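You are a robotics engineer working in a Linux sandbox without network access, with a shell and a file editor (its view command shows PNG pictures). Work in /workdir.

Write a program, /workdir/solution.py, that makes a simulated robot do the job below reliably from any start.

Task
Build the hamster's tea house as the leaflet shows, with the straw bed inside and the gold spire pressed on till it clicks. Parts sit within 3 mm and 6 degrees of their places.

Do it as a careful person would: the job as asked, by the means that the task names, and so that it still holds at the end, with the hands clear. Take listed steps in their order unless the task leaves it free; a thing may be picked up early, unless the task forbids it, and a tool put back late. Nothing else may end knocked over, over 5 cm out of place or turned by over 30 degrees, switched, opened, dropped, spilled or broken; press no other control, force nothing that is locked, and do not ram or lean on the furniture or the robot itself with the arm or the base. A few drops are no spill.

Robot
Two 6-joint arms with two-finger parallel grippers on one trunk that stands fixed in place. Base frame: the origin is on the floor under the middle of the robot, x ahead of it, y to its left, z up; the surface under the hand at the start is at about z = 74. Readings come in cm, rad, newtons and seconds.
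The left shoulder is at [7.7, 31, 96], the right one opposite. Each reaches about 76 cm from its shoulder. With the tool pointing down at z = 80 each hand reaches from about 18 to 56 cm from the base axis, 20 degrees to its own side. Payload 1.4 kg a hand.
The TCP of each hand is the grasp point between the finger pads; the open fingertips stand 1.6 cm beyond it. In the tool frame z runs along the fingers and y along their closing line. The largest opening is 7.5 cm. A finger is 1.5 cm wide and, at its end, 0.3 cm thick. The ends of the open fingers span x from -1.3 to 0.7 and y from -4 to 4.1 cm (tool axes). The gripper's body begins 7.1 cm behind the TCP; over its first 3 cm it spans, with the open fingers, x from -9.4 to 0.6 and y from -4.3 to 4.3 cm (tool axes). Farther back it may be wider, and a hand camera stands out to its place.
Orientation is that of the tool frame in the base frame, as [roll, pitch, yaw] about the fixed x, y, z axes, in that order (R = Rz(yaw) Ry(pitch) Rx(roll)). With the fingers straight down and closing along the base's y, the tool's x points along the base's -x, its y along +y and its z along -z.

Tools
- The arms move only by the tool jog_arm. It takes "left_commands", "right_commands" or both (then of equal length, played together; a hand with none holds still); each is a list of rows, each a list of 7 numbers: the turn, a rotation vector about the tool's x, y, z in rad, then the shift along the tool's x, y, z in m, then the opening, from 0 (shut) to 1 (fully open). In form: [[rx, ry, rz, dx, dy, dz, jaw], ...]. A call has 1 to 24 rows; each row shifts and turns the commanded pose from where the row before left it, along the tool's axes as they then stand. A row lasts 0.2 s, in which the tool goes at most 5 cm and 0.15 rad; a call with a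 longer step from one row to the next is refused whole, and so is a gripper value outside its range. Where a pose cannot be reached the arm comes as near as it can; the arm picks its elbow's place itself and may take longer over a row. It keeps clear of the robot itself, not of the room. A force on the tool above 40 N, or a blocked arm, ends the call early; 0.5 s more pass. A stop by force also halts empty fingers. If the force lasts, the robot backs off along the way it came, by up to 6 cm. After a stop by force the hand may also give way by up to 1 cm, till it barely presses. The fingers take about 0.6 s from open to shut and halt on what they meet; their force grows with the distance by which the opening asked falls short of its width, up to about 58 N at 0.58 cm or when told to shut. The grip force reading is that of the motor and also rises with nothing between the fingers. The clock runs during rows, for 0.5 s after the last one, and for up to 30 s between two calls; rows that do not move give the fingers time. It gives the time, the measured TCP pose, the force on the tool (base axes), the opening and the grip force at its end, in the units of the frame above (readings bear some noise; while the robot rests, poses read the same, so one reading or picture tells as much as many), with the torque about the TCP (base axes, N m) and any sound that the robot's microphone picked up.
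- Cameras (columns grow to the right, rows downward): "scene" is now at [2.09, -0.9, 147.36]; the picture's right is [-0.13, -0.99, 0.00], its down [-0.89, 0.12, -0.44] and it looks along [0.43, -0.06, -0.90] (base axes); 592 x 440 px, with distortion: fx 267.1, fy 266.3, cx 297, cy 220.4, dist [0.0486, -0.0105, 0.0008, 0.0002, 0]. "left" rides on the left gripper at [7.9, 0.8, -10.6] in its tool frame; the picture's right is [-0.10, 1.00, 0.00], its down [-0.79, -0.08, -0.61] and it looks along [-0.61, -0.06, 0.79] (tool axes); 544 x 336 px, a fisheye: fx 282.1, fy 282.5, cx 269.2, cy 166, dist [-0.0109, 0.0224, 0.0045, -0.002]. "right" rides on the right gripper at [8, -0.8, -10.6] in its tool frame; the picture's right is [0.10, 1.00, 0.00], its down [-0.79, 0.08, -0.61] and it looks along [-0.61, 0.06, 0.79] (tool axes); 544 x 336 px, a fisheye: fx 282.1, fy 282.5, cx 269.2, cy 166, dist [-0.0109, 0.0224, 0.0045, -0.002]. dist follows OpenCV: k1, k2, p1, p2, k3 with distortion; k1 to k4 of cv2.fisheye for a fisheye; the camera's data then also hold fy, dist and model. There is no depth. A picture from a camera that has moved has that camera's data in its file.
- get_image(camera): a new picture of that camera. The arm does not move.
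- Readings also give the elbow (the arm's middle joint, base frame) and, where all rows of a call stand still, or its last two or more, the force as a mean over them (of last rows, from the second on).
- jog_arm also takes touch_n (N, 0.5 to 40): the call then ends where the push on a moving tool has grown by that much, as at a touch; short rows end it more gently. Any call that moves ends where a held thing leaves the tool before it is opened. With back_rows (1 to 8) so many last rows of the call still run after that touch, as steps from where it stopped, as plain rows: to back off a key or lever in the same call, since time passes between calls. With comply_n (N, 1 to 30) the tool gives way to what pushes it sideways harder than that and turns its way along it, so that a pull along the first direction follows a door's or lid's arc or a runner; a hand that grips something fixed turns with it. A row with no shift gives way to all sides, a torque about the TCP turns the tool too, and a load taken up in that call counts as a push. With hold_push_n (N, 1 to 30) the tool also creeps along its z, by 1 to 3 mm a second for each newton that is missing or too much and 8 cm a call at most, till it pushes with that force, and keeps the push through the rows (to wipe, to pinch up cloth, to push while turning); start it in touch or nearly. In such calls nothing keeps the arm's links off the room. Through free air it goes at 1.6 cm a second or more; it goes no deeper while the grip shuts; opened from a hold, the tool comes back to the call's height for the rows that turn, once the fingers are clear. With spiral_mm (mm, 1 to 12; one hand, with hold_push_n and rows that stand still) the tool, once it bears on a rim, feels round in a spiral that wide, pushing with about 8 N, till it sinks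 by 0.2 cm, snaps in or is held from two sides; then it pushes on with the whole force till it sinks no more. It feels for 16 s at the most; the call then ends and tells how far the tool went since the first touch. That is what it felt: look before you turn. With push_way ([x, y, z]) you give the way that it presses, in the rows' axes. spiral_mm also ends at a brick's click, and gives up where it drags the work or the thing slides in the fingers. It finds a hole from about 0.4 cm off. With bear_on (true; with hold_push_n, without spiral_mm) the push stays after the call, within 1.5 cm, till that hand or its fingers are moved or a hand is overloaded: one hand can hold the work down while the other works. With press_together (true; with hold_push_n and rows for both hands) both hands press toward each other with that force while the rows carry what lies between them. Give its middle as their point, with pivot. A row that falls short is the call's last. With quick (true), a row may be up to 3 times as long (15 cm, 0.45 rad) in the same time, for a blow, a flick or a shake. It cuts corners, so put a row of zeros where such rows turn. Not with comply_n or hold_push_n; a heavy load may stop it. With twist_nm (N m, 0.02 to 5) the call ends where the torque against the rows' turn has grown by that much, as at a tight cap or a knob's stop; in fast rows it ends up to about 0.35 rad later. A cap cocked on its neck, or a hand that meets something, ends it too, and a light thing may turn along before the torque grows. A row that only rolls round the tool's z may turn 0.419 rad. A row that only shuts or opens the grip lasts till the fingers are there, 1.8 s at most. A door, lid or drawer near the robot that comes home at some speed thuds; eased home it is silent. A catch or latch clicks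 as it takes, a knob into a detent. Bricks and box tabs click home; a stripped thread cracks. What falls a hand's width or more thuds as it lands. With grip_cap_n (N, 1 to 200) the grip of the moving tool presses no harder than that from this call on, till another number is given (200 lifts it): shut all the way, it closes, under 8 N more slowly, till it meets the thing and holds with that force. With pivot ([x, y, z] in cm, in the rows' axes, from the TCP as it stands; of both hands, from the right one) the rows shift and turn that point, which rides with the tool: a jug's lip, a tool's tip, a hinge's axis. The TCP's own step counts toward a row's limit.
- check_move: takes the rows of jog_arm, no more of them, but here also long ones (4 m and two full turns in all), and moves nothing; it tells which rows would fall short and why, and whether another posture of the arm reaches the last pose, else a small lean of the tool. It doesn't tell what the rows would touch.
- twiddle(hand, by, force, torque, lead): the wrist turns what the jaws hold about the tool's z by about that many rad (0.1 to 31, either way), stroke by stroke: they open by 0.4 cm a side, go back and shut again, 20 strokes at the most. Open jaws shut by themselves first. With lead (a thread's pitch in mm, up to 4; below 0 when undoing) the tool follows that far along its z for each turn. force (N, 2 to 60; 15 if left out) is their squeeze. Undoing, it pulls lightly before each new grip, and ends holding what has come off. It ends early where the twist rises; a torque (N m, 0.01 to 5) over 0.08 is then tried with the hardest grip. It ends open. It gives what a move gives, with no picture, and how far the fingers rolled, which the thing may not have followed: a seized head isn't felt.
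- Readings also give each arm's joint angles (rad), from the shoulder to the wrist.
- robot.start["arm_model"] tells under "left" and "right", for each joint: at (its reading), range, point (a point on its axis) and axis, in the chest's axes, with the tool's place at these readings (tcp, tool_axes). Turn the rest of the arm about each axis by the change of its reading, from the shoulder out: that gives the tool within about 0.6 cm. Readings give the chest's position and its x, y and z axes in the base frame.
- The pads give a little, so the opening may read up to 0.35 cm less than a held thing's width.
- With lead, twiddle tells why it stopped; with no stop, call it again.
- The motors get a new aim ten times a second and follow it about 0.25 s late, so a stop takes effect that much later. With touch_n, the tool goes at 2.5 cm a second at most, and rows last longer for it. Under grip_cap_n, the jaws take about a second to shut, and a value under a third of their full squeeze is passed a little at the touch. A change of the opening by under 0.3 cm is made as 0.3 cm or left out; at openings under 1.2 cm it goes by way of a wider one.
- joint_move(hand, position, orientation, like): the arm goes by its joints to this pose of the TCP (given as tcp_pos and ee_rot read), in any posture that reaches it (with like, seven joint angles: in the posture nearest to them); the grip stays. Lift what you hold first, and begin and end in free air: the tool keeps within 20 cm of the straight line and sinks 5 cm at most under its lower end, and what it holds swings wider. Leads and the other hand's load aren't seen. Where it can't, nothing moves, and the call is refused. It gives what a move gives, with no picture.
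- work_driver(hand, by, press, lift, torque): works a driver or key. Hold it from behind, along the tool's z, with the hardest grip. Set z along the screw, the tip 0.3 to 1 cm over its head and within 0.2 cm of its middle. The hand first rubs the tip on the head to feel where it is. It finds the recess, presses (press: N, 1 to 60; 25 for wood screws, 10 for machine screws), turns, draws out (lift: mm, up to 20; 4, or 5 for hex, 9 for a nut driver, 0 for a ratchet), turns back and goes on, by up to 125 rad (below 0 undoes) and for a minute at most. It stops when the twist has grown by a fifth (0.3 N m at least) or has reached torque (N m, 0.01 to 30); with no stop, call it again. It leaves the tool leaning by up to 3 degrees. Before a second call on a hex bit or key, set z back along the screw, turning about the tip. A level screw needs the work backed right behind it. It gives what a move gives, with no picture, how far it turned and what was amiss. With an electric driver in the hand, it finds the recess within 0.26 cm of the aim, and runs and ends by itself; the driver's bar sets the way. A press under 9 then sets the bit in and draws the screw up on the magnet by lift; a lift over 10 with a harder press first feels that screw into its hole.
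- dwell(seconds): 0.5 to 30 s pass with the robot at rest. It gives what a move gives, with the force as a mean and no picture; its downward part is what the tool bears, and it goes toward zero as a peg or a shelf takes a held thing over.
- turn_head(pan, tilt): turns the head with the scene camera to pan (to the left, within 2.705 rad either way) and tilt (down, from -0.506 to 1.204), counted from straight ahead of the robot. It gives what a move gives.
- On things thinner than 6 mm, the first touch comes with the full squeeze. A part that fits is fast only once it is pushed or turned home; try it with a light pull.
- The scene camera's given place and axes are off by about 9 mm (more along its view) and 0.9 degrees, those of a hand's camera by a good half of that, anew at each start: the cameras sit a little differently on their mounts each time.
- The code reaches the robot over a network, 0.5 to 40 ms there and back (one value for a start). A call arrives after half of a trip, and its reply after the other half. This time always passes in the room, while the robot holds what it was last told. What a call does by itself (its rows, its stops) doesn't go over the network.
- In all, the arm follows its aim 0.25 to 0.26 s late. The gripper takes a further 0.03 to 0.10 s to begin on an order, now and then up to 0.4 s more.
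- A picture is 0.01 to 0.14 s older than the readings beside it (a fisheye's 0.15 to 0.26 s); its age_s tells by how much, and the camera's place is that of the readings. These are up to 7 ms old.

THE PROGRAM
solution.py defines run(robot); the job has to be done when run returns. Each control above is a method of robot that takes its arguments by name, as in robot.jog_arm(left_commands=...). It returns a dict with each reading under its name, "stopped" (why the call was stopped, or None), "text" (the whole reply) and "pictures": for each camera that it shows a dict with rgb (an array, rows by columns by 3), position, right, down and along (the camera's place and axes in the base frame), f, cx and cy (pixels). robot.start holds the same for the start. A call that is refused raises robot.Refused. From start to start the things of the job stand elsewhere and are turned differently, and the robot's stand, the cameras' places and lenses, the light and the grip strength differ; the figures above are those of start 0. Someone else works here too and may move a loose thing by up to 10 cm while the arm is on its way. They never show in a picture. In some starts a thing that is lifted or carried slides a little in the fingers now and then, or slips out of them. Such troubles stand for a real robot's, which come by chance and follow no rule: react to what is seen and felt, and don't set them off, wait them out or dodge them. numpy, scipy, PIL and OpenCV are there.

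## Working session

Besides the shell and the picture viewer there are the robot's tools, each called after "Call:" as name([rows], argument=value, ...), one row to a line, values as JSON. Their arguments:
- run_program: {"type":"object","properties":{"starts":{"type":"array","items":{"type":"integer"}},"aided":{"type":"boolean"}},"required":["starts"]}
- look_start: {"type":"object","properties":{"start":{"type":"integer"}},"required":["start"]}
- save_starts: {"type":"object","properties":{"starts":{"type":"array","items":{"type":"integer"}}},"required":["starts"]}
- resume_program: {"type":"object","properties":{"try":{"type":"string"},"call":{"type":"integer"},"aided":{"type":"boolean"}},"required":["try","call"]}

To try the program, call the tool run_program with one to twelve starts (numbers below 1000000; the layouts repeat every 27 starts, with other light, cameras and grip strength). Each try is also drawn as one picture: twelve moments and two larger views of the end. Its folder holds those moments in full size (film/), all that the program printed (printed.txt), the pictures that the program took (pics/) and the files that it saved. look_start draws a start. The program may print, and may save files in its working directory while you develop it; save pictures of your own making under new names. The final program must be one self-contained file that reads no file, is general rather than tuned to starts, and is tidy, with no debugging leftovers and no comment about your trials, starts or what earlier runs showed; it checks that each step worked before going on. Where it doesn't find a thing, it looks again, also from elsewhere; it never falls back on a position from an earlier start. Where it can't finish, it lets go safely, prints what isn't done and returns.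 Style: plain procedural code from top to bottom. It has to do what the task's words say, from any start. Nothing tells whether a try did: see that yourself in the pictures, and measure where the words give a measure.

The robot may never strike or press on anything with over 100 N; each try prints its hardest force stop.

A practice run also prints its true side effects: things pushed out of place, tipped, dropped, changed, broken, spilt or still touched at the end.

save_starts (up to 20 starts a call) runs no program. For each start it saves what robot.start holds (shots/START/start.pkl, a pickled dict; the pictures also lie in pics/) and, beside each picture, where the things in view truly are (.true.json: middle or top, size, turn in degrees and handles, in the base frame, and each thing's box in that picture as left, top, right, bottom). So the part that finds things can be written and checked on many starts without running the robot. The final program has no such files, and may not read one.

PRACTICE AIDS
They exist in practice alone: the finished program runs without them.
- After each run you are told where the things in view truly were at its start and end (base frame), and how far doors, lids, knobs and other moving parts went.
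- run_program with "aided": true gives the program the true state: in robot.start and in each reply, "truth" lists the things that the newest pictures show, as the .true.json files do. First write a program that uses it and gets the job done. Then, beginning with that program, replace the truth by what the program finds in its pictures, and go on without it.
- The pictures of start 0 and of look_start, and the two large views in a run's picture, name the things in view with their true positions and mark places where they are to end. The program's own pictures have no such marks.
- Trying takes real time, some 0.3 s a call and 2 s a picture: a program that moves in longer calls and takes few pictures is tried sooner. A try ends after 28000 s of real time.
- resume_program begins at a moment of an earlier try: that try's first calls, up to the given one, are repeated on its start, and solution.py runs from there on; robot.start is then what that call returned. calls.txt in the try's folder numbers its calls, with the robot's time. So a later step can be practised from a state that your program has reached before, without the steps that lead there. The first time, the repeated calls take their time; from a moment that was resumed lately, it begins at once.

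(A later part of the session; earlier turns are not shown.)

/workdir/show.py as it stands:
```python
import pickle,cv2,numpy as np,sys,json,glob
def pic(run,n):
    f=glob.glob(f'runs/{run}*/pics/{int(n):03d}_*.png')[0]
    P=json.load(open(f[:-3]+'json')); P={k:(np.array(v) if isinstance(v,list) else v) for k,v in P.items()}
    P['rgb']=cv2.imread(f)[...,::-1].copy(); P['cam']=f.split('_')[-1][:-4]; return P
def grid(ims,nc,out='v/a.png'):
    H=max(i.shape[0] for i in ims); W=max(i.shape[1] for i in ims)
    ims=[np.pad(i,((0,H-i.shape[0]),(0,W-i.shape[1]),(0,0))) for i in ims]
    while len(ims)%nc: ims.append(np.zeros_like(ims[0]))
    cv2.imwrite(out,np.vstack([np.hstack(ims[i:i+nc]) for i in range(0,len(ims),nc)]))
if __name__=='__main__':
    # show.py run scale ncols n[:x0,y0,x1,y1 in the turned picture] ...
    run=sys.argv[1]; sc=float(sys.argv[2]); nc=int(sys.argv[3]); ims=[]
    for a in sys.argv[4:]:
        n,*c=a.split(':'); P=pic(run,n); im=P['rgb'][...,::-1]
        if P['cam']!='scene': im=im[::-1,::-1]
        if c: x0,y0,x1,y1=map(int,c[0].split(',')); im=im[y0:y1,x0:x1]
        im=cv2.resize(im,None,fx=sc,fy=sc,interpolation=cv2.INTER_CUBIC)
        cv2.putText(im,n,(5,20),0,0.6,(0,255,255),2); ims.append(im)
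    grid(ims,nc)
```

View /workdir/v/a.png

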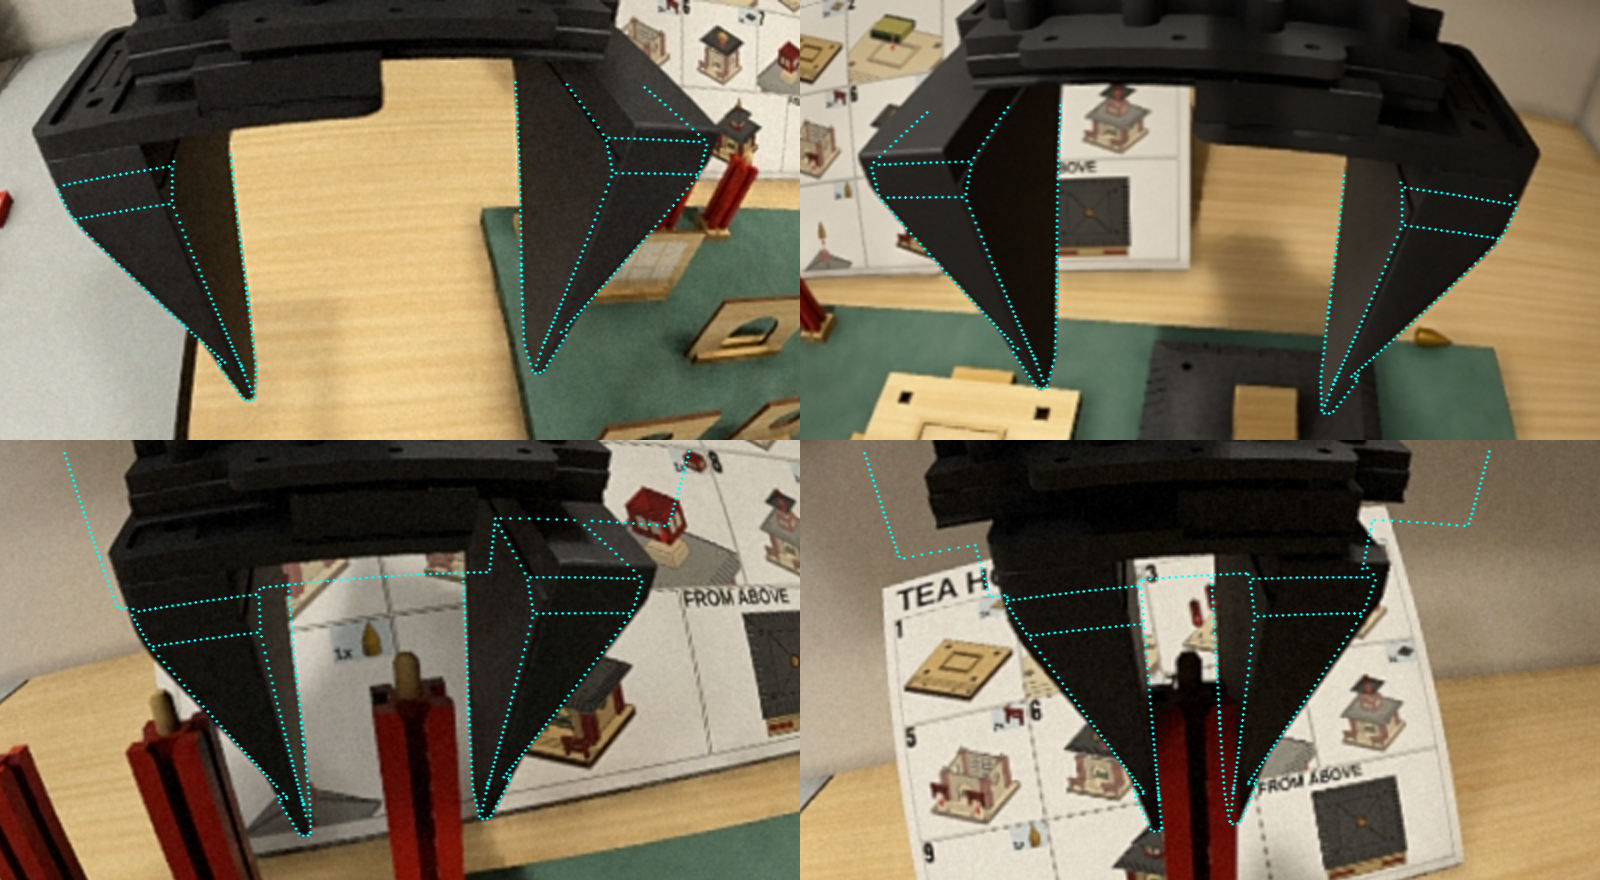

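```bash
cd /workdir && ls && cat head.py kin2.py mot.py
```

```text
e1.py
e2.py
e3.py
exlib.py
fake.py
head.py
kin.py
kin2.py
lab.py
log.pkl
log.txt
mod.py
mont.py
mot.py
par.py
pics
reach.py
rect.py
runs
shots
show.py
solution.py
start0
t1.py
t2.py
tl.py
tri.py
v
vis.py
import cv2
import numpy as np
from scipy.ndimage import gaussian_filter1d
from scipy.spatial import ConvexHull
import numpy as np
from scipy.spatial.transform import Rotation as Rot
DOWN=np.diag([-1.,1,-1])
def rotm(w):
    t=np.linalg.norm(w)
    if t<1e-12: return np.eye(3)
    k=np.asarray(w)/t; K=np.array([[0,-k[2],k[1]],[k[2],0,-k[0]],[-k[1],k[0],0]])
    return np.eye(3)+np.sin(t)*K+(1-np.cos(t))*K@K
def rotv(R): return Rot.from_matrix(R).as_rotvec()
def rx(a): c,s=np.cos(a),np.sin(a); return np.array([[1,0,0],[0,c,-s],[0,s,c]])
def ry(a): c,s=np.cos(a),np.sin(a); return np.array([[c,0,s],[0,1,0],[-s,0,c]])
def rz(a): c,s=np.cos(a),np.sin(a); return np.array([[c,-s,0],[s,c,0],[0,0,1]])
BASE={'left':np.array([6,30,96.]),'right':np.array([6,-30,96.])}
UPPER,FORE,FORE_A,HAND,TIP=26.4,np.hypot(24.5,6),np.arctan2(6,24.5),7.4,np.array([4.4,0,16.63])
QLO=np.array([-2.5,-1.5,0.25,-1.533,-1.5,-2.056]); QHI=np.array([2.5,2.05,3.0,1.533,1.5,2.056])
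def links(h,q):
    Z=rz(q[0]); s=BASE[h]+Z@[2,0,0]
    e=s+Z@ry(q[1])@[0,0,UPPER]; w4=e+Z@ry(q[1]+q[2]-FORE_A)@[0,0,FORE]
    P=Z@ry(q[1]+q[2]+q[3]-np.pi); w=w4+P@[0,0,-HAND]; R=P@rx(q[4])@rz(q[5])@DOWN
    return s,e,w4,w,w+R@TIP,R,P
def fk(h,q): return links(h,q)[4:6]
def jac(h,q):
    s,e,w4,w,p,R,P=links(h,q); y=P[:,1]
    ax=np.array([[0,0,1],y,y,y,P[:,0],-R[:,2]]); pt=np.array([BASE[h],s,e,w4,w,w])
    return np.vstack([np.cross(ax,p-pt).T,ax.T])
def ik(h,p,R):
    w=p-R@TIP-BASE[h]; a=np.arctan2(w[1],w[0]); M=rz(-a)@R@DOWN
    pitch=np.arctan2(M[0,2],M[2,2]); b=-np.arcsin(np.clip(M[1,2],-1,1)); c=np.arctan2(M[1,0],M[1,1])
    r=np.hypot(w[0],w[1])-2+HAND*np.sin(pitch); z=w[2]+HAND*np.cos(pitch); d=np.hypot(r,z)
    k=(d*d-UPPER**2-FORE**2)/(2*UPPER*FORE)
    bend=np.arccos(np.clip(k,-1,1))
    q1=np.arctan2(r,z)-np.arctan2(FORE*np.sin(bend),UPPER+FORE*np.cos(bend)); q2=bend+FORE_A
    q=np.array([a,q1,q2,pitch+np.pi-q1-q2,b,c])
    spare=min(UPPER+FORE-d,20*(q-QLO)[[0,1,3,4,5]].min(),20*(QHI-q).min())
    return q,spare
import cv2, pickle, time
def Rz(a): return rotm(np.array([0,0,np.radians(a)]))
def Ry(a): return rotm(np.array([0,np.radians(a),0]))
def Rx(a): return rotm(np.array([np.radians(a),0,0]))
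def TR(yaw,tilt): return Rz(yaw)@Ry(-tilt)@DOWN
S={}
LOG=open('log.txt','w')
def log(*a): print(*a,file=LOG,flush=True)
BAND=np.array([10,26,19,20,17,17])*1e-3
def pose(r,h): return np.array(r[h+'_tcp_pos'],float), Rot.from_euler('xyz',r[h+'_ee_rot']).as_matrix()
def qread(r,h): return ik(h,*pose(r,h))[0]
def init(robot):
    S['robot']=robot; S['r']=robot.start; S['log']=[]
    for h in ('left','right'):
        S[h]=dict(jaw=1.0)
        q=qread(robot.start,h); sync(h,q)
def sync(h,q):
    a=S[h]; p,R=fk(h,q)
    S['r']=S['robot'].joint_move(hand=h,position=p.tolist(),orientation=Rot.from_matrix(R).as_euler('xyz').tolist())
    a['cmd']=(p,R); a['q']=q.copy(); a['off']=np.zeros(6)
def send(h,qs,**kw):
    a=S[h]; rows=[]; p0,R0=a['cmd']
    for q in qs:
        p,R=fk(h,np.clip(q,QLO,QHI))
        w=rotv(R0.T@R); d=p-p0; n=int(max(np.linalg.norm(w)/.145,np.linalg.norm(d)/4.8))+1
        for k in range(n):
            rows.append([*map(float,w/n),*map(float,R0.T@d/n/100),float(a['jaw'])]); R0=R0@rotm(w/n)
        p0,R0=p,R
    for i in range(0,len(rows),24):
        r=S['robot'].jog_arm(**{h+'_commands':rows[i:i+24]},**kw); S['r']=r
        if r['stopped'] or 'out of reach' in r['text']:
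            log('STOP',r['stopped'],[l for l in r['text'].split('\n') if 'reach' in l]); sync(h,qread(r,h)); return r
    a['cmd']=(p0,R0); return r
def go(h,p,R,jaw=None,step=2.5,hold=2,**kw):
    a=S[h]
    if jaw is not None: a['jaw']=jaw
    p=np.array(p,float); q=qread(S['r'],h); p0,R0=fk(h,q); w=rotv(R@R0.T)
    n=max(1,int(np.ceil(max(np.linalg.norm(p-p0)/step,np.linalg.norm(w)/0.08))))
    qs=[]
    for i in range(1,n+1):
        qn,e=ik(h,p0+(p-p0)*i/n,rotm(w*i/n)@R0)
        qn=np.clip(qn,QLO+[0,0,.05,0,0,0],QHI)
        d=qn-q; a['off']=np.where(np.abs(d)>1.5e-3,BAND*np.sign(d),a['off']*0.5); q=qn; qs.append(q+a['off'])
    r=send(h,qs+[qs[-1]]*hold,**kw)
    pp,RR=pose(r,h)
    log(h,'go',p.round(1),'spare %.2f'%e,'err',(pp-p).round(2),'dq',((qread(r,h)-q)*1e3).round(0),'F',r[h+'_contact_force'],'gap',r[h+'_finger_gap'],'t',r['t'])
    return r
def grip(h,jaw,**kw):
    S[h]['jaw']=jaw
    r=S['robot'].jog_arm(**{h+'_commands':[[0,0,0,0,0,0,jaw]]*3},**kw); S['r']=r
    log(h,'grip',jaw,r[h+'_finger_gap'],r[h+'_grip_force'],r['stopped']); return r
def snap(cam,tag):
    r=S['robot'].get_image(camera=cam)
    S['log'].append((tag,cam,r,S['r']))
    return r
def save(name='log.pkl'): pickle.dump(S['log'],open(name,'wb'))
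CAM={'left':np.array([7.95,.8,-10.58]),'right':np.array([7.95,-.8,-10.58])}
def look(h,target,dist,yaw=0,tilt=0,aim=15):
    R=TR(yaw,tilt); a=np.radians(37.5-aim)
    return np.array(target)-R@(CAM[h]+np.array([-np.sin(a),0,np.cos(a)])*dist),R
```

```bash
cd /workdir && cat vis.py par.py mod.py lab.py
```

```text
# ---------------------------------------------------------------- solids and rays

ANY, GREEN, WOOD, RED, DARK, GREY, GOLD, STRAW, BROWN, MOSS, HAND = range(11)


def box(x0, x1, y0, y1, z0, z1):
    return np.array([[x, y, z] for x in (x0, x1) for y in (y0, y1) for z in (z0, z1)], float)


def stack(*levels, at=(0, 0)):
    """Corners of a solid with rectangular sections (half x, half y, z)."""
    return np.array([[at[0] + i * a, at[1] + j * b, z] for a, b, z in levels for i in (-1, 1) for j in (-1, 1)], float)


def lathe(*levels, at=(0, 0), n=16):
    """Corners of a solid with round sections (radius, z)."""
    turn = (np.arange(n) + 0.5) * 2 * np.pi / n
    return np.array([[at[0] + r * np.cos(a), at[1] + r * np.sin(a), z] for r, z in levels for a in turn])


def shape(pieces):
    """Planes and edges of convex pieces (corners, colour); a colour may be given per axis."""
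    planes, colours, edges, sides, first = [], [], [], [], 0
    for corners, colour in pieces:
        hull = ConvexHull(corners)
        eq = hull.equations
        face = np.argmax(np.abs(eq[:, None] - eq[None]).max(2) < 1e-4, axis=1)
        own = eq[np.unique(face)]
        planes.append(own)
        colours.append(np.broadcast_to(colour, 3)[np.abs(own[:, :3]).argmax(1)])
        for i, near in enumerate(hull.neighbors):
            for k, j in enumerate(near):
                if face[i] < face[j]:
                    edges.append(np.delete(hull.simplices[i], k) + first)
                    sides.append([eq[i, :3], eq[j, :3]])
        first += len(corners)
    points = np.vstack([corners for corners, _ in pieces])
    return dict(points=points, edges=np.array(edges), sides=np.array(sides), planes=planes, colours=colours,
                lo=np.array([c.min(0) for c, _ in pieces]), hi=np.array([c.max(0) for c, _ in pieces]))


def node(R=None, t=(0, 0, 0), model=None, parent=None):
    """A thing or a camera with its pose, in the board's frame or in its parent's."""
    return dict(R=np.eye(3) if R is None else np.array(R), t=np.array(t, float), model=model, parent=parent)


def world(thing):
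    if thing['parent'] is None:
        return thing['R'], thing['t']
    R, t = world(thing['parent'])
    return R @ thing['R'], R @ thing['t'] + t


def slab(eye, rays, lo, hi):
    """Which rays pass through which boxes."""
    with np.errstate(divide='ignore', invalid='ignore'):
        a, b = (lo - eye)[None] / rays[:, None], (hi - eye)[None] / rays[:, None]
    return np.maximum(np.minimum(a, b).max(2), 0) <= np.maximum(a, b).min(2)


def cast(things, eye, rays):
    """Distance, colour, normal and thing's number of what each ray meets first."""
    far, colour = np.full(len(rays), 1e3), np.zeros(len(rays), int)
    normal, which = np.zeros((len(rays), 3)), np.full(len(rays), -1)
    for number, thing in enumerate(things):
        R, t = world(thing)
        m, e, d = thing['model'], (eye - t) @ R, rays @ R
        near = np.flatnonzero(slab(e, d, m['lo'].min(0)[None], m['hi'].max(0)[None])[:, 0])
        through = slab(e, d[near], m['lo'], m['hi'])
        for k in np.flatnonzero(through.any(0)):
            i, planes = near[through[:, k]], m['planes'][k]
            slope = d[i] @ planes[:, :3].T + 1e-12
            reach = -(planes[:, :3] @ e + planes[:, 3]) / slope
            enter = np.where(slope < 0, reach, -1e9)
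            face, dist = enter.argmax(1), enter.max(1)
            hit = (dist > 0) & (dist <= np.where(slope > 0, reach, 1e9).min(1)) & (dist < far[i])
            i, face = i[hit], face[hit]
            far[i], colour[i], which[i] = dist[hit], m['colours'][k][face], number
            normal[i] = planes[face, :3] @ R.T
    return far, colour, normal, which


# ---------------------------------------------------------------- cameras and colours

def bend(lens, angle):
    """Picture radius, in focal lengths, of a ray at this angle from the camera's axis."""
    k = lens['dist']
    if lens['model'] == 'fisheye':
        return angle * (1 + k[0] * angle ** 2 + k[1] * angle ** 4 + k[2] * angle ** 6 + k[3] * angle ** 8)
    r = np.tan(np.minimum(angle, 1.1))
    return r * (1 + k[0] * r ** 2 + k[1] * r ** 4)


def project(view, points):
    R, t = world(view)
    local, lens = (points - t) @ R, view['lens']
    r = np.hypot(local[..., 0], local[..., 1]) + 1e-9
    scale = bend(lens, np.minimum(np.arctan2(r, local[..., 2]), 1.5)) / r
    return local[..., :2] * scale[..., None] * [lens['f'], lens['fy']] + [lens['cx'], lens['cy']]


def rays_of(view, pixels):
    lens = view['lens']
    flat = (np.asarray(pixels, float) - [lens['cx'], lens['cy']]) / [lens['f'], lens['fy']]
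    r = np.hypot(flat[..., 0], flat[..., 1]) + 1e-9
    table = np.linspace(0, 1.5 if lens['model'] == 'fisheye' else 1.1, 600)
    angle = np.interp(r, bend(lens, table), table)
    local = np.concatenate([flat * (np.sin(angle) / r)[..., None], np.cos(angle)[..., None]], -1)
    return local @ world(view)[0].T


def inside(view, pixels, margin=3):
    rows, columns = view['rgb'].shape[:2]
    return ((pixels >= margin) & (pixels <= [columns - 1 - margin, rows - 1 - margin])).all(-1)


def lookup(image, pixels):
    pixels = pixels.astype(np.float32)
    return cv2.remap(image, pixels[..., 0], pixels[..., 1], cv2.INTER_LINEAR, borderMode=cv2.BORDER_REPLICATE)


def ramp(value, zero, one):
    return np.clip((value - zero) / (one - zero), 0, 1)


def colour_maps(rgb):
    """How well each pixel fits each of the kit's colours, from 0 to 1."""
    r, g, b = np.moveaxis(cv2.GaussianBlur(rgb, (0, 0), 0.7), 2, 0)
    warm, blue, light = np.log((r + 8) / (g + 8)), np.log((b + 8) / (g + 8)), np.maximum(r, g)
    maps = np.zeros((HAND + 1,) + r.shape, np.float32)
    maps[GREEN] = ramp(warm, -0.08, -0.22) * ramp(blue, -0.62, -0.45)
    maps[WOOD] = ramp(warm, -0.06, 0.03) * ramp(warm, 0.62, 0.42) * ramp(blue, -0.12, -0.25) * ramp(light, 35, 75)
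    maps[RED] = ramp(warm, 0.5, 0.9)
    maps[DARK] = ramp(light, 100, 45) * (1 - maps[GREEN])
    maps[GREY] = ramp(np.abs(warm - 0.04), 0.25, 0.13) * ramp(np.abs(blue), 0.35, 0.2) * ramp(light, 190, 150)
    maps[GOLD] = ramp(blue, -0.6, -0.95) * ramp(warm, 0.1, 0.2) * ramp(warm, 0.8, 0.6)
    maps[STRAW] = ramp(blue, -0.45, -0.65) * ramp(warm, 0.16, 0.08) * ramp(warm, -0.25, -0.12)
    maps[BROWN] = ramp(warm, 0.3, 0.5) * ramp(warm, 1.2, 0.9)
    maps[MOSS] = ramp(warm, -0.15, -0.35) * ramp(blue, -0.35, -0.55)
    maps[HAND] = ramp(light, 105, 70) * ramp(warm, -0.25, -0.1) * ramp(warm, 0.7, 0.5)
    return maps


# ---------------------------------------------------------------- fitting edges

def outline(view, things, wanted, spacing=4.0):
    """Points on the visible edges of the wanted things, with their normals in the picture and the colours beside them."""
    eye, parts = world(view)[1], []
    for number, thing in enumerate(things):
        if not any(thing is w for w in wanted):
            continue
        R, t = world(thing)
        m = thing['model']
        a, b = (m['points'][m['edges'][:, k]] @ R.T + t for k in (0, 1))
        facing = np.einsum('ekc,ec->ek', m['sides'] @ R.T, eye - a) > 0
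        sharp = (m['sides'][:, 0] * m['sides'][:, 1]).sum(1) < 0.88
        seen = np.flatnonzero(facing.any(1) & (sharp | ~facing.all(1)))
        chain = project(view, a[seen, None] + (b - a)[seen, None] * np.linspace(0, 1, 5)[:, None])
        length = np.linalg.norm(np.diff(chain, axis=1), axis=2).sum(1)
        count = np.where(length > 1.5, np.clip(np.round(length / spacing), 1, 60), 0).astype(int)
        edge = np.repeat(seen, count)
        share = (np.arange(count.sum()) - np.repeat(np.cumsum(count) - count, count) + 0.5) / np.repeat(count, count)
        parts.append((a[edge] + (b - a)[edge] * share[:, None], (b - a)[edge], np.full(len(edge), number), edge, share))
    point, along, number, edge, share = (np.concatenate(column) for column in zip(*parts))
    pixel = project(view, point)
    tangent = project(view, point + along * 1e-3) - pixel
    tangent /= np.linalg.norm(tangent, axis=1)[:, None] + 1e-12
    lines = dict(point=point, number=number, edge=edge, share=share, pixel=pixel, normal=tangent[:, ::-1] * [1, -1])
    lines = {key: value[inside(view, pixel, 4)] for key, value in lines.items()}
    steps = np.array([-0.4, 0.4, -1.8, 1.8, -4.5, 4.5])
    probes = lines['pixel'][:, None] + lines['normal'][:, None] * steps[:, None]
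    far, colour, normal, which = cast(things, eye, rays_of(view, probes.reshape(-1, 2)))
    far, colour, which = (v.reshape(-1, 6) for v in (far, colour, which))
    normal = normal.reshape(-1, 6, 3)
    depth = np.linalg.norm(lines['point'] - eye, axis=1)[:, None]
    own = (which[:, :2] == lines['number'][:, None]) & (np.abs(far[:, :2] - depth) < 0.25 + 0.01 * depth)
    differ = ((colour[:, 0] != colour[:, 1]) | ((normal[:, 0] * normal[:, 1]).sum(1) < 0.88)
              | (np.abs(far[:, 0] - far[:, 1]) > 0.5))
    keep = own.any(1) & (far[:, :2] > depth - 0.6).all(1) & differ & (colour[:, :2] == colour[:, 2:4]).all(1)
    keep &= (colour != HAND).all(1) | (own & (colour[:, :2] == HAND)).any(1)
    lines['colour'] = colour[:, :2]
    return {key: value[keep] for key, value in lines.items()}


def edge_scores(view, lines, reach):
    """For each line, how much each half-pixel step along it looks like its edge, and the edge's finer place there."""
    steps = np.arange(-2 * reach - 4, 2 * reach + 5) / 2
    normal = lines['normal'][:, None]
    pixels = lines['pixel'][:, None] + normal * steps[:, None]
    profile = sum(lookup(view['rgb'], pixels + normal[..., ::-1] * [k, -k]) for k in (-1, 0, 1)) / 3
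    profile = gaussian_filter1d(profile, 1.0, axis=1)
    slope = np.linalg.norm(profile[:, 2:] - profile[:, :-2], axis=2)
    before, here, after = slope[:, 2:-4], slope[:, 3:-3], slope[:, 4:-2]
    finer = steps[4:-4] + 0.25 * np.clip((before - after) / np.minimum(before - 2 * here + after, -1e-6), -1, 1)
    strength = ramp(here / (profile[:, 4:-4].max(2) + 25), 0.03, 0.16) * (here >= before) * (here > after)
    change = np.zeros_like(here)
    for colour in range(1, HAND + 1):
        for side, sign in ((0, 1), (1, -1)):
            i = np.flatnonzero(lines['colour'][:, side] == colour)
            if len(i):
                fits = lookup(view['maps'][colour], pixels[i])
                change[i] += sign * (fits[:, :-8] - fits[:, 8:])
    change[(lines['colour'] != ANY).all(1)] *= 0.65
    change[lines['colour'][:, 0] == lines['colour'][:, 1]] = 0.15
    return strength * np.clip(change, 0, 1) * inside(view, pixels[:, 4:-4], 2), finer


def loosen(thing, shift, turn, pivot=(0, 0, 0)):
    """Lets a fit move a thing by about this much (cm, degrees; along its own axes) round a pivot of its own."""
    spread = np.r_[np.broadcast_to(shift, 3), np.radians(np.broadcast_to(turn, 3))]
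    thing['prior'] = (thing['R'].copy(), thing['t'].copy(), np.array(pivot, float), spread)
    thing['step'] = np.zeros(6)
    return thing


def set_step(thing, step):
    R, t, pivot, spread = thing['prior']
    turn = rotm(step[3:] * spread[3:])
    thing['step'], thing['R'], thing['t'] = step, R @ turn, t + R @ (step[:3] * spread[:3] + pivot - turn @ pivot)


def carries(carrier, thing):
    return thing is not None and (thing is carrier or carries(carrier, thing['parent']))


def line_slopes(view, things, lines, free):
    """How far each line's edge moves in the picture for a step of each free thing."""
    pull = np.stack([((project(view, lines['point'] + 1e-3 * axis) - lines['pixel']) * lines['normal']).sum(1)
                     for axis in np.eye(3)], 1) * 1e3
    blocks = []
    for mover in free:
        R, t = world(mover)
        _, _, pivot, spread = mover['prior']
        sign = np.array([carries(mover, thing) for thing in things], float)[lines['number']] - carries(mover, view)
        lever = lines['point'] - t - R @ pivot
        axes = R @ mover['R'].T @ mover['prior'][0]
        blocks.append(sign[:, None] * np.hstack([pull @ axes, np.cross(lever, pull) @ R]) * spread)
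    return np.hstack(blocks)


def gather(jobs, free, reach, spacing):
    """Edge evidence of all jobs (view, things in it, things to use)."""
    found = []
    for job, (view, things, wanted) in enumerate(jobs):
        lines = outline(view, things, wanted, spacing)
        if len(lines['point']):
            lines['score'], lines['finer'] = edge_scores(view, lines, reach)
            lines['slopes'] = line_slopes(view, things, lines, free)
            lines['job'] = np.full(len(lines['point']), job)
            found.append(lines)
    return {key: np.concatenate([lines[key] for lines in found]) for key in found[0]} if found else None


def search(lines, start, reach):
    """The step that brings most lines onto edges, by narrowing random trials."""
    dice = np.random.default_rng(0)
    pick = dice.permutation(np.flatnonzero(lines['colour'][:, 0] != lines['colour'][:, 1]))[:500]
    if len(pick) < 6:
        return np.zeros_like(start)
    slopes, rows = lines['slopes'][pick], np.arange(len(pick))
    size = len(start)
    mean = np.zeros(size)
    cover = np.linalg.inv(np.eye(size) + slopes.T @ slopes / len(pick) / (0.45 * reach) ** 2)
    for blur in np.geomspace(max(reach / 5, 1.5), 1.0, 6):
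        smooth = np.pad(gaussian_filter1d(lines['score'][pick], 2 * blur, axis=1, mode='constant'), ((0, 0), (1, 1)))
        smooth = np.minimum(smooth * 5 * blur, 1)
        trials = mean + dice.standard_normal((900, size)) @ np.linalg.cholesky(cover + 1e-9 * np.eye(size)).T
        at = np.clip(np.round(2 * (trials @ slopes.T + reach)) + 1, 0, smooth.shape[1] - 1).astype(int)
        merit = smooth[rows, at].mean(1) - 0.004 * ((trials + start) ** 2).sum(1)
        best = trials[np.argsort(-merit)[:45]]
        mean, cover = best.mean(0), 1.2 * np.cov(best.T) + 0.03 * cover
    return mean


def settle(lines, start, step, widths):
    """Weighted least squares onto the nearest good edge of each line."""
    slopes, rows = lines['slopes'], np.arange(len(lines['slopes']))
    for width in widths:
        miss = lines['finer'] - (slopes @ step)[:, None]
        weight = lines['score'] / (1 + (miss / width) ** 2) ** 2
        best = weight.argmax(1)
        weight = weight[rows, best] / max(width, 0.8) ** 2
        firm = slopes.T @ (slopes * weight[:, None]) + np.eye(len(start))
        step = np.linalg.solve(firm, slopes.T @ (weight * lines['finer'][rows, best]) - start)
    lines['miss'] = lines['finer'][rows, best] - slopes @ step
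    lines['weight'] = weight
    lines['met'] = (lines['score'][rows, best] > 0.2) & (np.abs(lines['miss']) < 1.2)
    lines['clear'] = lines['colour'][:, 0] != lines['colour'][:, 1]
    return step, firm


def fit(jobs, free, reach=12, spacing=4.0):
    """Moves the free things till the models' edges lie on the pictures'. Gives the lines of the last round."""
    lines = None
    for span in [r for r in (reach, reach // 2) if r > 5] + [4, 3]:
        lines = gather(jobs, free, span, spacing if span < 5 else 1.5 * spacing)
        if lines is None:
            break
        start = np.concatenate([thing['step'] for thing in free])
        step = search(lines, start, span) if span > 5 else np.zeros_like(start)
        step, firm = settle(lines, start, step, (2.5, 2, 1.5, 1.5) if span > 3 else (1.2, 1.0, 0.8, 0.8))
        cover = np.linalg.inv(firm)
        for k, thing in enumerate(free):
            set_step(thing, (start + step)[6 * k:6 * k + 6])
            thing['cover'] = cover[6 * k:6 * k + 6, 6 * k:6 * k + 6] * np.outer(thing['prior'][3], thing['prior'][3])
    return lines
G = {'fz': 1.2, 'px0': -2.5, 'px1': 5.9, 'py': 5.4, 'ph': 0.48, 'rx': -6.7, 'ry0': 3.3, 'ry1': 6.7, 'rh': 0.31, 'fx': 7.7, 'fy': 7.6, 'rim_x': 2.35, 'rim_y': 2.95, 'rim_w': 0.4, 'rim_c': 1.7, 'jig_l': 2.3, 'jig_a': 0.05, 'jig_w': 1.2, 'jig_z': 0.9, 'mx0': -16.0, 'mx1': 14.0, 'my0': -39.0, 'my1': 38.0, 'mz': 1.7, 'sock': 1.15, 'sock_z': 1.0, 'sock_h': 0.48, 'post_x': 11.8, 'post_y': 18.0, 'post_d': 5.8, 'pw': 0.9, 'groove': 0.23, 'core': 0.5, 'body': 7.2, 'pin': 0.28, 'pin_z': 1.0, 'peg': 0.42, 'peg_z': 1.0, 'fun': 0.15, 'fun_z': 0.35, 'wt': 0.18, 'wh': 7.1, 'wl': 4.85, 'ws': 3.65, 'sl_l': 3.4, 'sl_s': 2.3, 'sl_a': 0.23, 'sl_w': 0.5, 'sl_z': 0.8, 'rl': 2.3, 'rt': 0.3, 'rz': 3.6, 'rtop': 0.5, 'rleg':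 0.3, 'rlegy': 1.7, 'rs_l': 2.3, 'rs_a': 0.33, 'rs_w': 0.5, 'rs_z': 0.8, 'wx': 6.9, 'wy': 8.1, 'wz': 0.3, 'wz1': 1.0, 'wx1': 5.9, 'wy1': 7.1, 'boss': 1.95, 'boss_z': 2.9, 'boss_c': 0.2, 'hole': 0.35, 'so': 2.5, 'si': 2.05, 'sz': 3.6, 'tb': 1.95, 'tb_z': 0.8, 'te': 4.2, 'te_z': 1.1, 'ta': 0.9, 'ta_z': 2.8, 'kr': 0.9, 'k_z': 4.2, 'tp': 0.28, 'tp_z': 5.1, 'gr': 0.75, 'g1': 1.0, 'g2': 2.0, 'gr2': 0.55, 'gl': 3.2, 'gr3': 0.05, 'bx': 2.2, 'by': 2.8, 'bz': 1.2, 'f0x': 0.541, 'f0b': -0.535, 'f0z': 1.568, 'f0t': 0.267, 'f1b': -1.98, 'f1z': -0.14, 'f1t': 0.581, 'f2z': 0.231, 'f2t': 0.182, 'f2x': 0.564, 'f3z': -5.475, 'f3t': 1.889, 'f3x': 1.127, 'f4z': -5.85, 'f4t': 2.271, 'f4x': 0.567, 'f4b': -5.695}
def board_pieces(g):
    out=[(box(g['mx0'],g['mx1'],g['my0'],g['my1'],-g['mz'],0),GREEN)]
    for s in (-1,1):
        a,b=g['fx']+g['jig_a'],g['fy']+g['jig_a']
        out.append((box(s*a,s*(a+g['jig_w']),-g['jig_l'],g['jig_l'],0,g['jig_z']),WOOD))
        out.append((box(-g['jig_l'],g['jig_l'],s*b,s*(b+g['jig_w']),0,g['jig_z']),WOOD))
        for x,y,k in ((5.2,30,'sl_l'),(-.8,21.5,'sl_l'),(-8.2,22.5,'sl_s'),(-8.2,33.5,'sl_s')):
            out.append((box(x+s*g['sl_a'],x+s*(g['sl_a']+g['sl_w']),y-g[k],y+g[k],0,g['sl_z']),WOOD))
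        for x in (-2.5,-8):
            out.append((box(x+s*g['rs_a'],x+s*(g['rs_a']+g['rs_w']),-32.5-g['rs_l'],-32.5+g['rs_l'],0,g['rs_z']),WOOD))
    for k in range(4):
        at=(g['post_x'],g['post_y']+g['post_d']*k); z=g['sock_z']
        out.append((stack((g['sock'],g['sock'],0),(g['sock'],g['sock'],z),at=at),WOOD))
        out.append((stack((g['sock_h'],g['sock_h'],z-.01),(g['sock_h'],g['sock_h'],z+.003),at=at),DARK))
    return out
def floor_pieces(g):
    z=g['fz']; out=[(box(-g['fx'],g['fx'],-g['fy'],g['fy'],0,z),(DARK,DARK,WOOD))]
    for s in (-1,1):
        for x,y,r in ((g['px0'],g['py'],g['ph']),(g['px1'],g['py'],g['ph']),(g['rx'],g['ry0'],g['rh']),(g['rx'],g['ry1'],g['rh'])):
            out.append((stack((r,r,z-.01),(r,r,z+.003),at=(x,s*y)),DARK))
        c,a,b,w=g['rim_c'],g['rim_x'],g['rim_y'],g['rim_w']
        out.append((box(c+s*a,c+s*(a+w),-b-w,b+w,z,1.5),WOOD)); out.append((box(c-a,c+a,s*b,s*(b+w),z,1.5),WOOD))
    return out
def post_pieces(g):
    "origin: middle of the shoulder"
    w,a,c,H=g['pw'],g['groove'],g['core'],g['body']; f=a+g['fun']; h=H-g['fun_z']
    out=[(stack((c,c,0),(c,c,h),(c-g['fun'],c-g['fun'],H)),(ANY,ANY,RED))]
    for i in (-1,1):
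        for j in (-1,1):
            out.append((np.vstack([box(a,w,a,w,0,h),box(f,w,f,w,H,H)[::2]])*[i,j,1],RED))
    out.append((lathe((g['pin'],H),(g['pin'],H+g['pin_z']-.15),(g['pin']-.12,H+g['pin_z']),n=10),WOOD))
    p=g['peg']; out.append((stack((p,p,0),(p,p,.15-g['peg_z']),(p-.12,p-.12,-g['peg_z'])),WOOD))
    return out
def wall_pieces(g,k):
    return [(box(-g['wt'],g['wt'],-g[k],g[k],0,g['wh']),(WOOD,BROWN,BROWN))]
def rail_pieces(g):
    t,z=g['rt'],g['rz']
    out=[(box(-t,t,-g['rl'],g['rl'],z-g['rtop'],z),RED)]
    for s in (-1,1): out.append((box(-t,t,s*g['rlegy']-g['rleg'],s*g['rlegy']+g['rleg'],1.0,z-g['rtop']),RED))
    return out
def wide_pieces(g):
    z=g['wz1']; b=g['boss']; c=g['boss_c']
    out=[(stack((g['wx'],g['wy'],0),(g['wx'],g['wy'],g['wz']),(g['wx1'],g['wy1'],z)),GREY),(stack((b,b,z),(b,b,g['boss_z']-c),(b-c,b-c,g['boss_z'])),WOOD)]
    for i in (-1,1):
        for j in (-1,1): out.append((lathe((g['hole'],z-.01),(g['hole'],z+.003),at=(4.2*i,5.4*j),n=8),DARK))
    return out
def storey_pieces(g):
    o,i,z=g['so'],g['si'],g['sz']; out=[]
    for s in (-1,1): out+=[(box(s*i,s*o,-o,o,0,z),RED),(box(-i,i,s*i,s*o,0,z),RED)]
    return out
def top_pieces(g):
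    b,e,a=g['tb'],g['te'],g['ta']
    return [(stack((b,b,0),(b,b,g['tb_z'])),WOOD),(stack((e,e,g['tb_z']),(e,e,g['te_z']),(a,a,g['ta_z'])),GREY),
            (lathe((g['kr'],g['ta_z']),(g['kr'],g['k_z'])),RED),(lathe((g['tp'],g['k_z']),(g['tp'],g['tp_z']-.15),(g['tp']-.1,g['tp_z']),n=10),WOOD)]
def spire_pieces(g):
    return [(lathe((g['gr'],0),(g['gr'],g['g1']),(g['gr2'],g['g2']),(g['gr3'],g['gl'])),GOLD)]
def bed_pieces(g):
    return [(box(-g['bx'],g['bx'],-g['by'],g['by'],0,g['bz']),(MOSS,MOSS,STRAW))]
def hand_pieces(g,gap,side):
    out=[]
    def level(x,b,t,z): return [[x,0,z],[b,0,z],[x,t,z],[b,t*.5,z]]
    b2=g['f1b']+(g['f4b']-g['f1b'])*(g['f2z']-g['f1z'])/(g['f4z']-g['f1z']); b3=g['f1b']+(g['f4b']-g['f1b'])*(g['f3z']-g['f1z'])/(g['f4z']-g['f1z'])
    L=[level(g['f0x'],g['f0b'],g['f0t'],g['f0z']),level(g['f0x'],g['f1b'],g['f1t'],g['f1z']),level(g['f2x'],b2,g['f2t'],g['f2z']),level(g['f3x'],b3,g['f3t'],g['f3z']),level(g['f4x'],g['f4b'],g['f4t'],g['f4z'])]
    for s in (-1,1):
        for part in (L[0]+L[1]+L[2],L[2]+L[3]+L[4]): out.append(((np.array(part)+[0,gap/2,0])*[1,s,1],HAND))
    return out
def palm_pieces(gap,side):
    return [(box(-4.5,0.6,-4.7,4.7,-12,-7.0),HAND),(box(-3.5,0.3,side*(gap/2-3.9),side*(gap/2+2.6),-8,-5.8),HAND)]
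TABLE=[(box(-40,60,-90,90,-3,-1.7),ANY)]
from show import *
exec(''.join(open(f).read() for f in('head.py','kin2.py','vis.py','par.py','mod.py')))
from tri import mount
np.set_printoptions(precision=3,suppress=True,linewidth=170)
def mkview(P,F,gap=7.5,gain=(1,1,1)):
    v=node(np.array([P['right'],P['down'],P['along']]).T,P['position']-np.array([F[0],F[1],75.7]))
    v['R']=Rot.from_matrix(v['R']).as_matrix(); v['lens']=P; v['rgb']=(P['rgb']*np.array(gain)).astype('f4'); v['maps']=colour_maps(v['rgb']); v['read']=(v['R'].copy(),v['t'].copy())
    if P['cam']!='scene':
        R,t=mount(P['cam']); s=1 if P['cam']=='left' else -1
        v['hand']=node(R.T,-R.T@t,shape(hand_pieces(G,gap,s)),v); v['palm']=node(model=shape(palm_pieces(gap,s)),parent=v['hand']); v['gap']=gap
    return v
def draw(v,things,wanted,sc=2,lines=None,crop=None):
    im=cv2.resize(v['lens']['rgb'][...,::-1],None,fx=sc,fy=sc,interpolation=cv2.INTER_CUBIC)
    L=outline(v,things,wanted,3) if lines is None else lines
    for i,p in enumerate((L['pixel']+.5)*sc-.5):
        c=(255,255,0) if lines is None else ((0,255,0) if L['met'][i] else (255,0,255) if L['clear'][i] else (255,100,0))
        cv2.circle(im,(int(round(p[0]*16)),int(round(p[1]*16))),12,c,-1,cv2.LINE_AA,4)
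    if v['lens']['cam']!='scene': im=im[::-1,::-1].copy()
    if crop: im=im[int(crop[1]*sc):int(crop[3]*sc),int(crop[0]*sc):int(crop[2]*sc)]
    return im
MAKE=dict(floor=floor_pieces,board=board_pieces,post=post_pieces,long=lambda g:wall_pieces(g,'wl'),short=lambda g:wall_pieces(g,'ws'),rail=rail_pieces,wide=wide_pieces,storey=storey_pieces,top=top_pieces,spire=spire_pieces,bed=bed_pieces)
def mk(kind,t=(0,0,0),R=None,parent=None):
    n=node(R,t,shape(MAKE[kind](G)),parent); n['make']=MAKE[kind]; return n
def pts(make,g): return np.vstack([c for c,_ in make(g)])
def bundle(jobs,free,keys,reach=4,sig=.3,spacing=3):
    allth={id(t):t for j in jobs for t in j[1]}.values()
    L=gather(jobs,free,reach,spacing); cols=np.zeros((len(L['job']),len(keys)))
    cache={}
    for j,(v,things,wanted) in enumerate(jobs):
        for k,th in enumerate(things):
            m=(L['job']==j)&(L['number']==k)
            if not m.any(): continue
            if id(th['make']) not in cache:
                p0=pts(th['make'],G); cache[id(th['make'])]=[(pts(th['make'],{**G,key:G[key]+.01})-p0)/.01 for key in keys]
            e=th['model']['edges'][L['edge'][m]]; s=L['share'][m][:,None]; R=world(th)[0]
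            for c,d in enumerate(cache[id(th['make'])]):
                if not d.any(): continue
                D=(d[e[:,0]]*(1-s)+d[e[:,1]]*s)@R.T
                cols[m,c]=((project(v,L['point'][m]+1e-3*D)-L['pixel'][m])*L['normal'][m]).sum(1)*1e3*sig
    L['slopes']=np.hstack([L['slopes'],cols])
    start=np.concatenate([t['step'] for t in free]+[np.zeros(len(keys))])
    step,firm=settle(L,start,np.zeros_like(start),(reach/2,reach/3,reach/3,reach/4))
    for k,t in enumerate(free): set_step(t,(start+step)[6*k:6*k+6])
    sd=np.sqrt(np.diag(np.linalg.inv(firm)))[6*len(free):]*sig
    for c,key in enumerate(keys): G[key]+=step[6*len(free)+c]*sig
    sh={}
    for th in allth:
        if 'make' in th:
            if id(th['make']) not in sh: sh[id(th['make'])]=shape(th['make'](G))
            th['model']=sh[id(th['make'])]
    print('met',L['met'][L['clear']].mean().round(3),'rms',L['miss'][L['met']].std().round(3))
    return dict(zip(keys,sd)),L
def saveG(): open('par.py','w').write('G = '+repr({k:round(float(v),3) for k,v in G.items()})+'\n')
```

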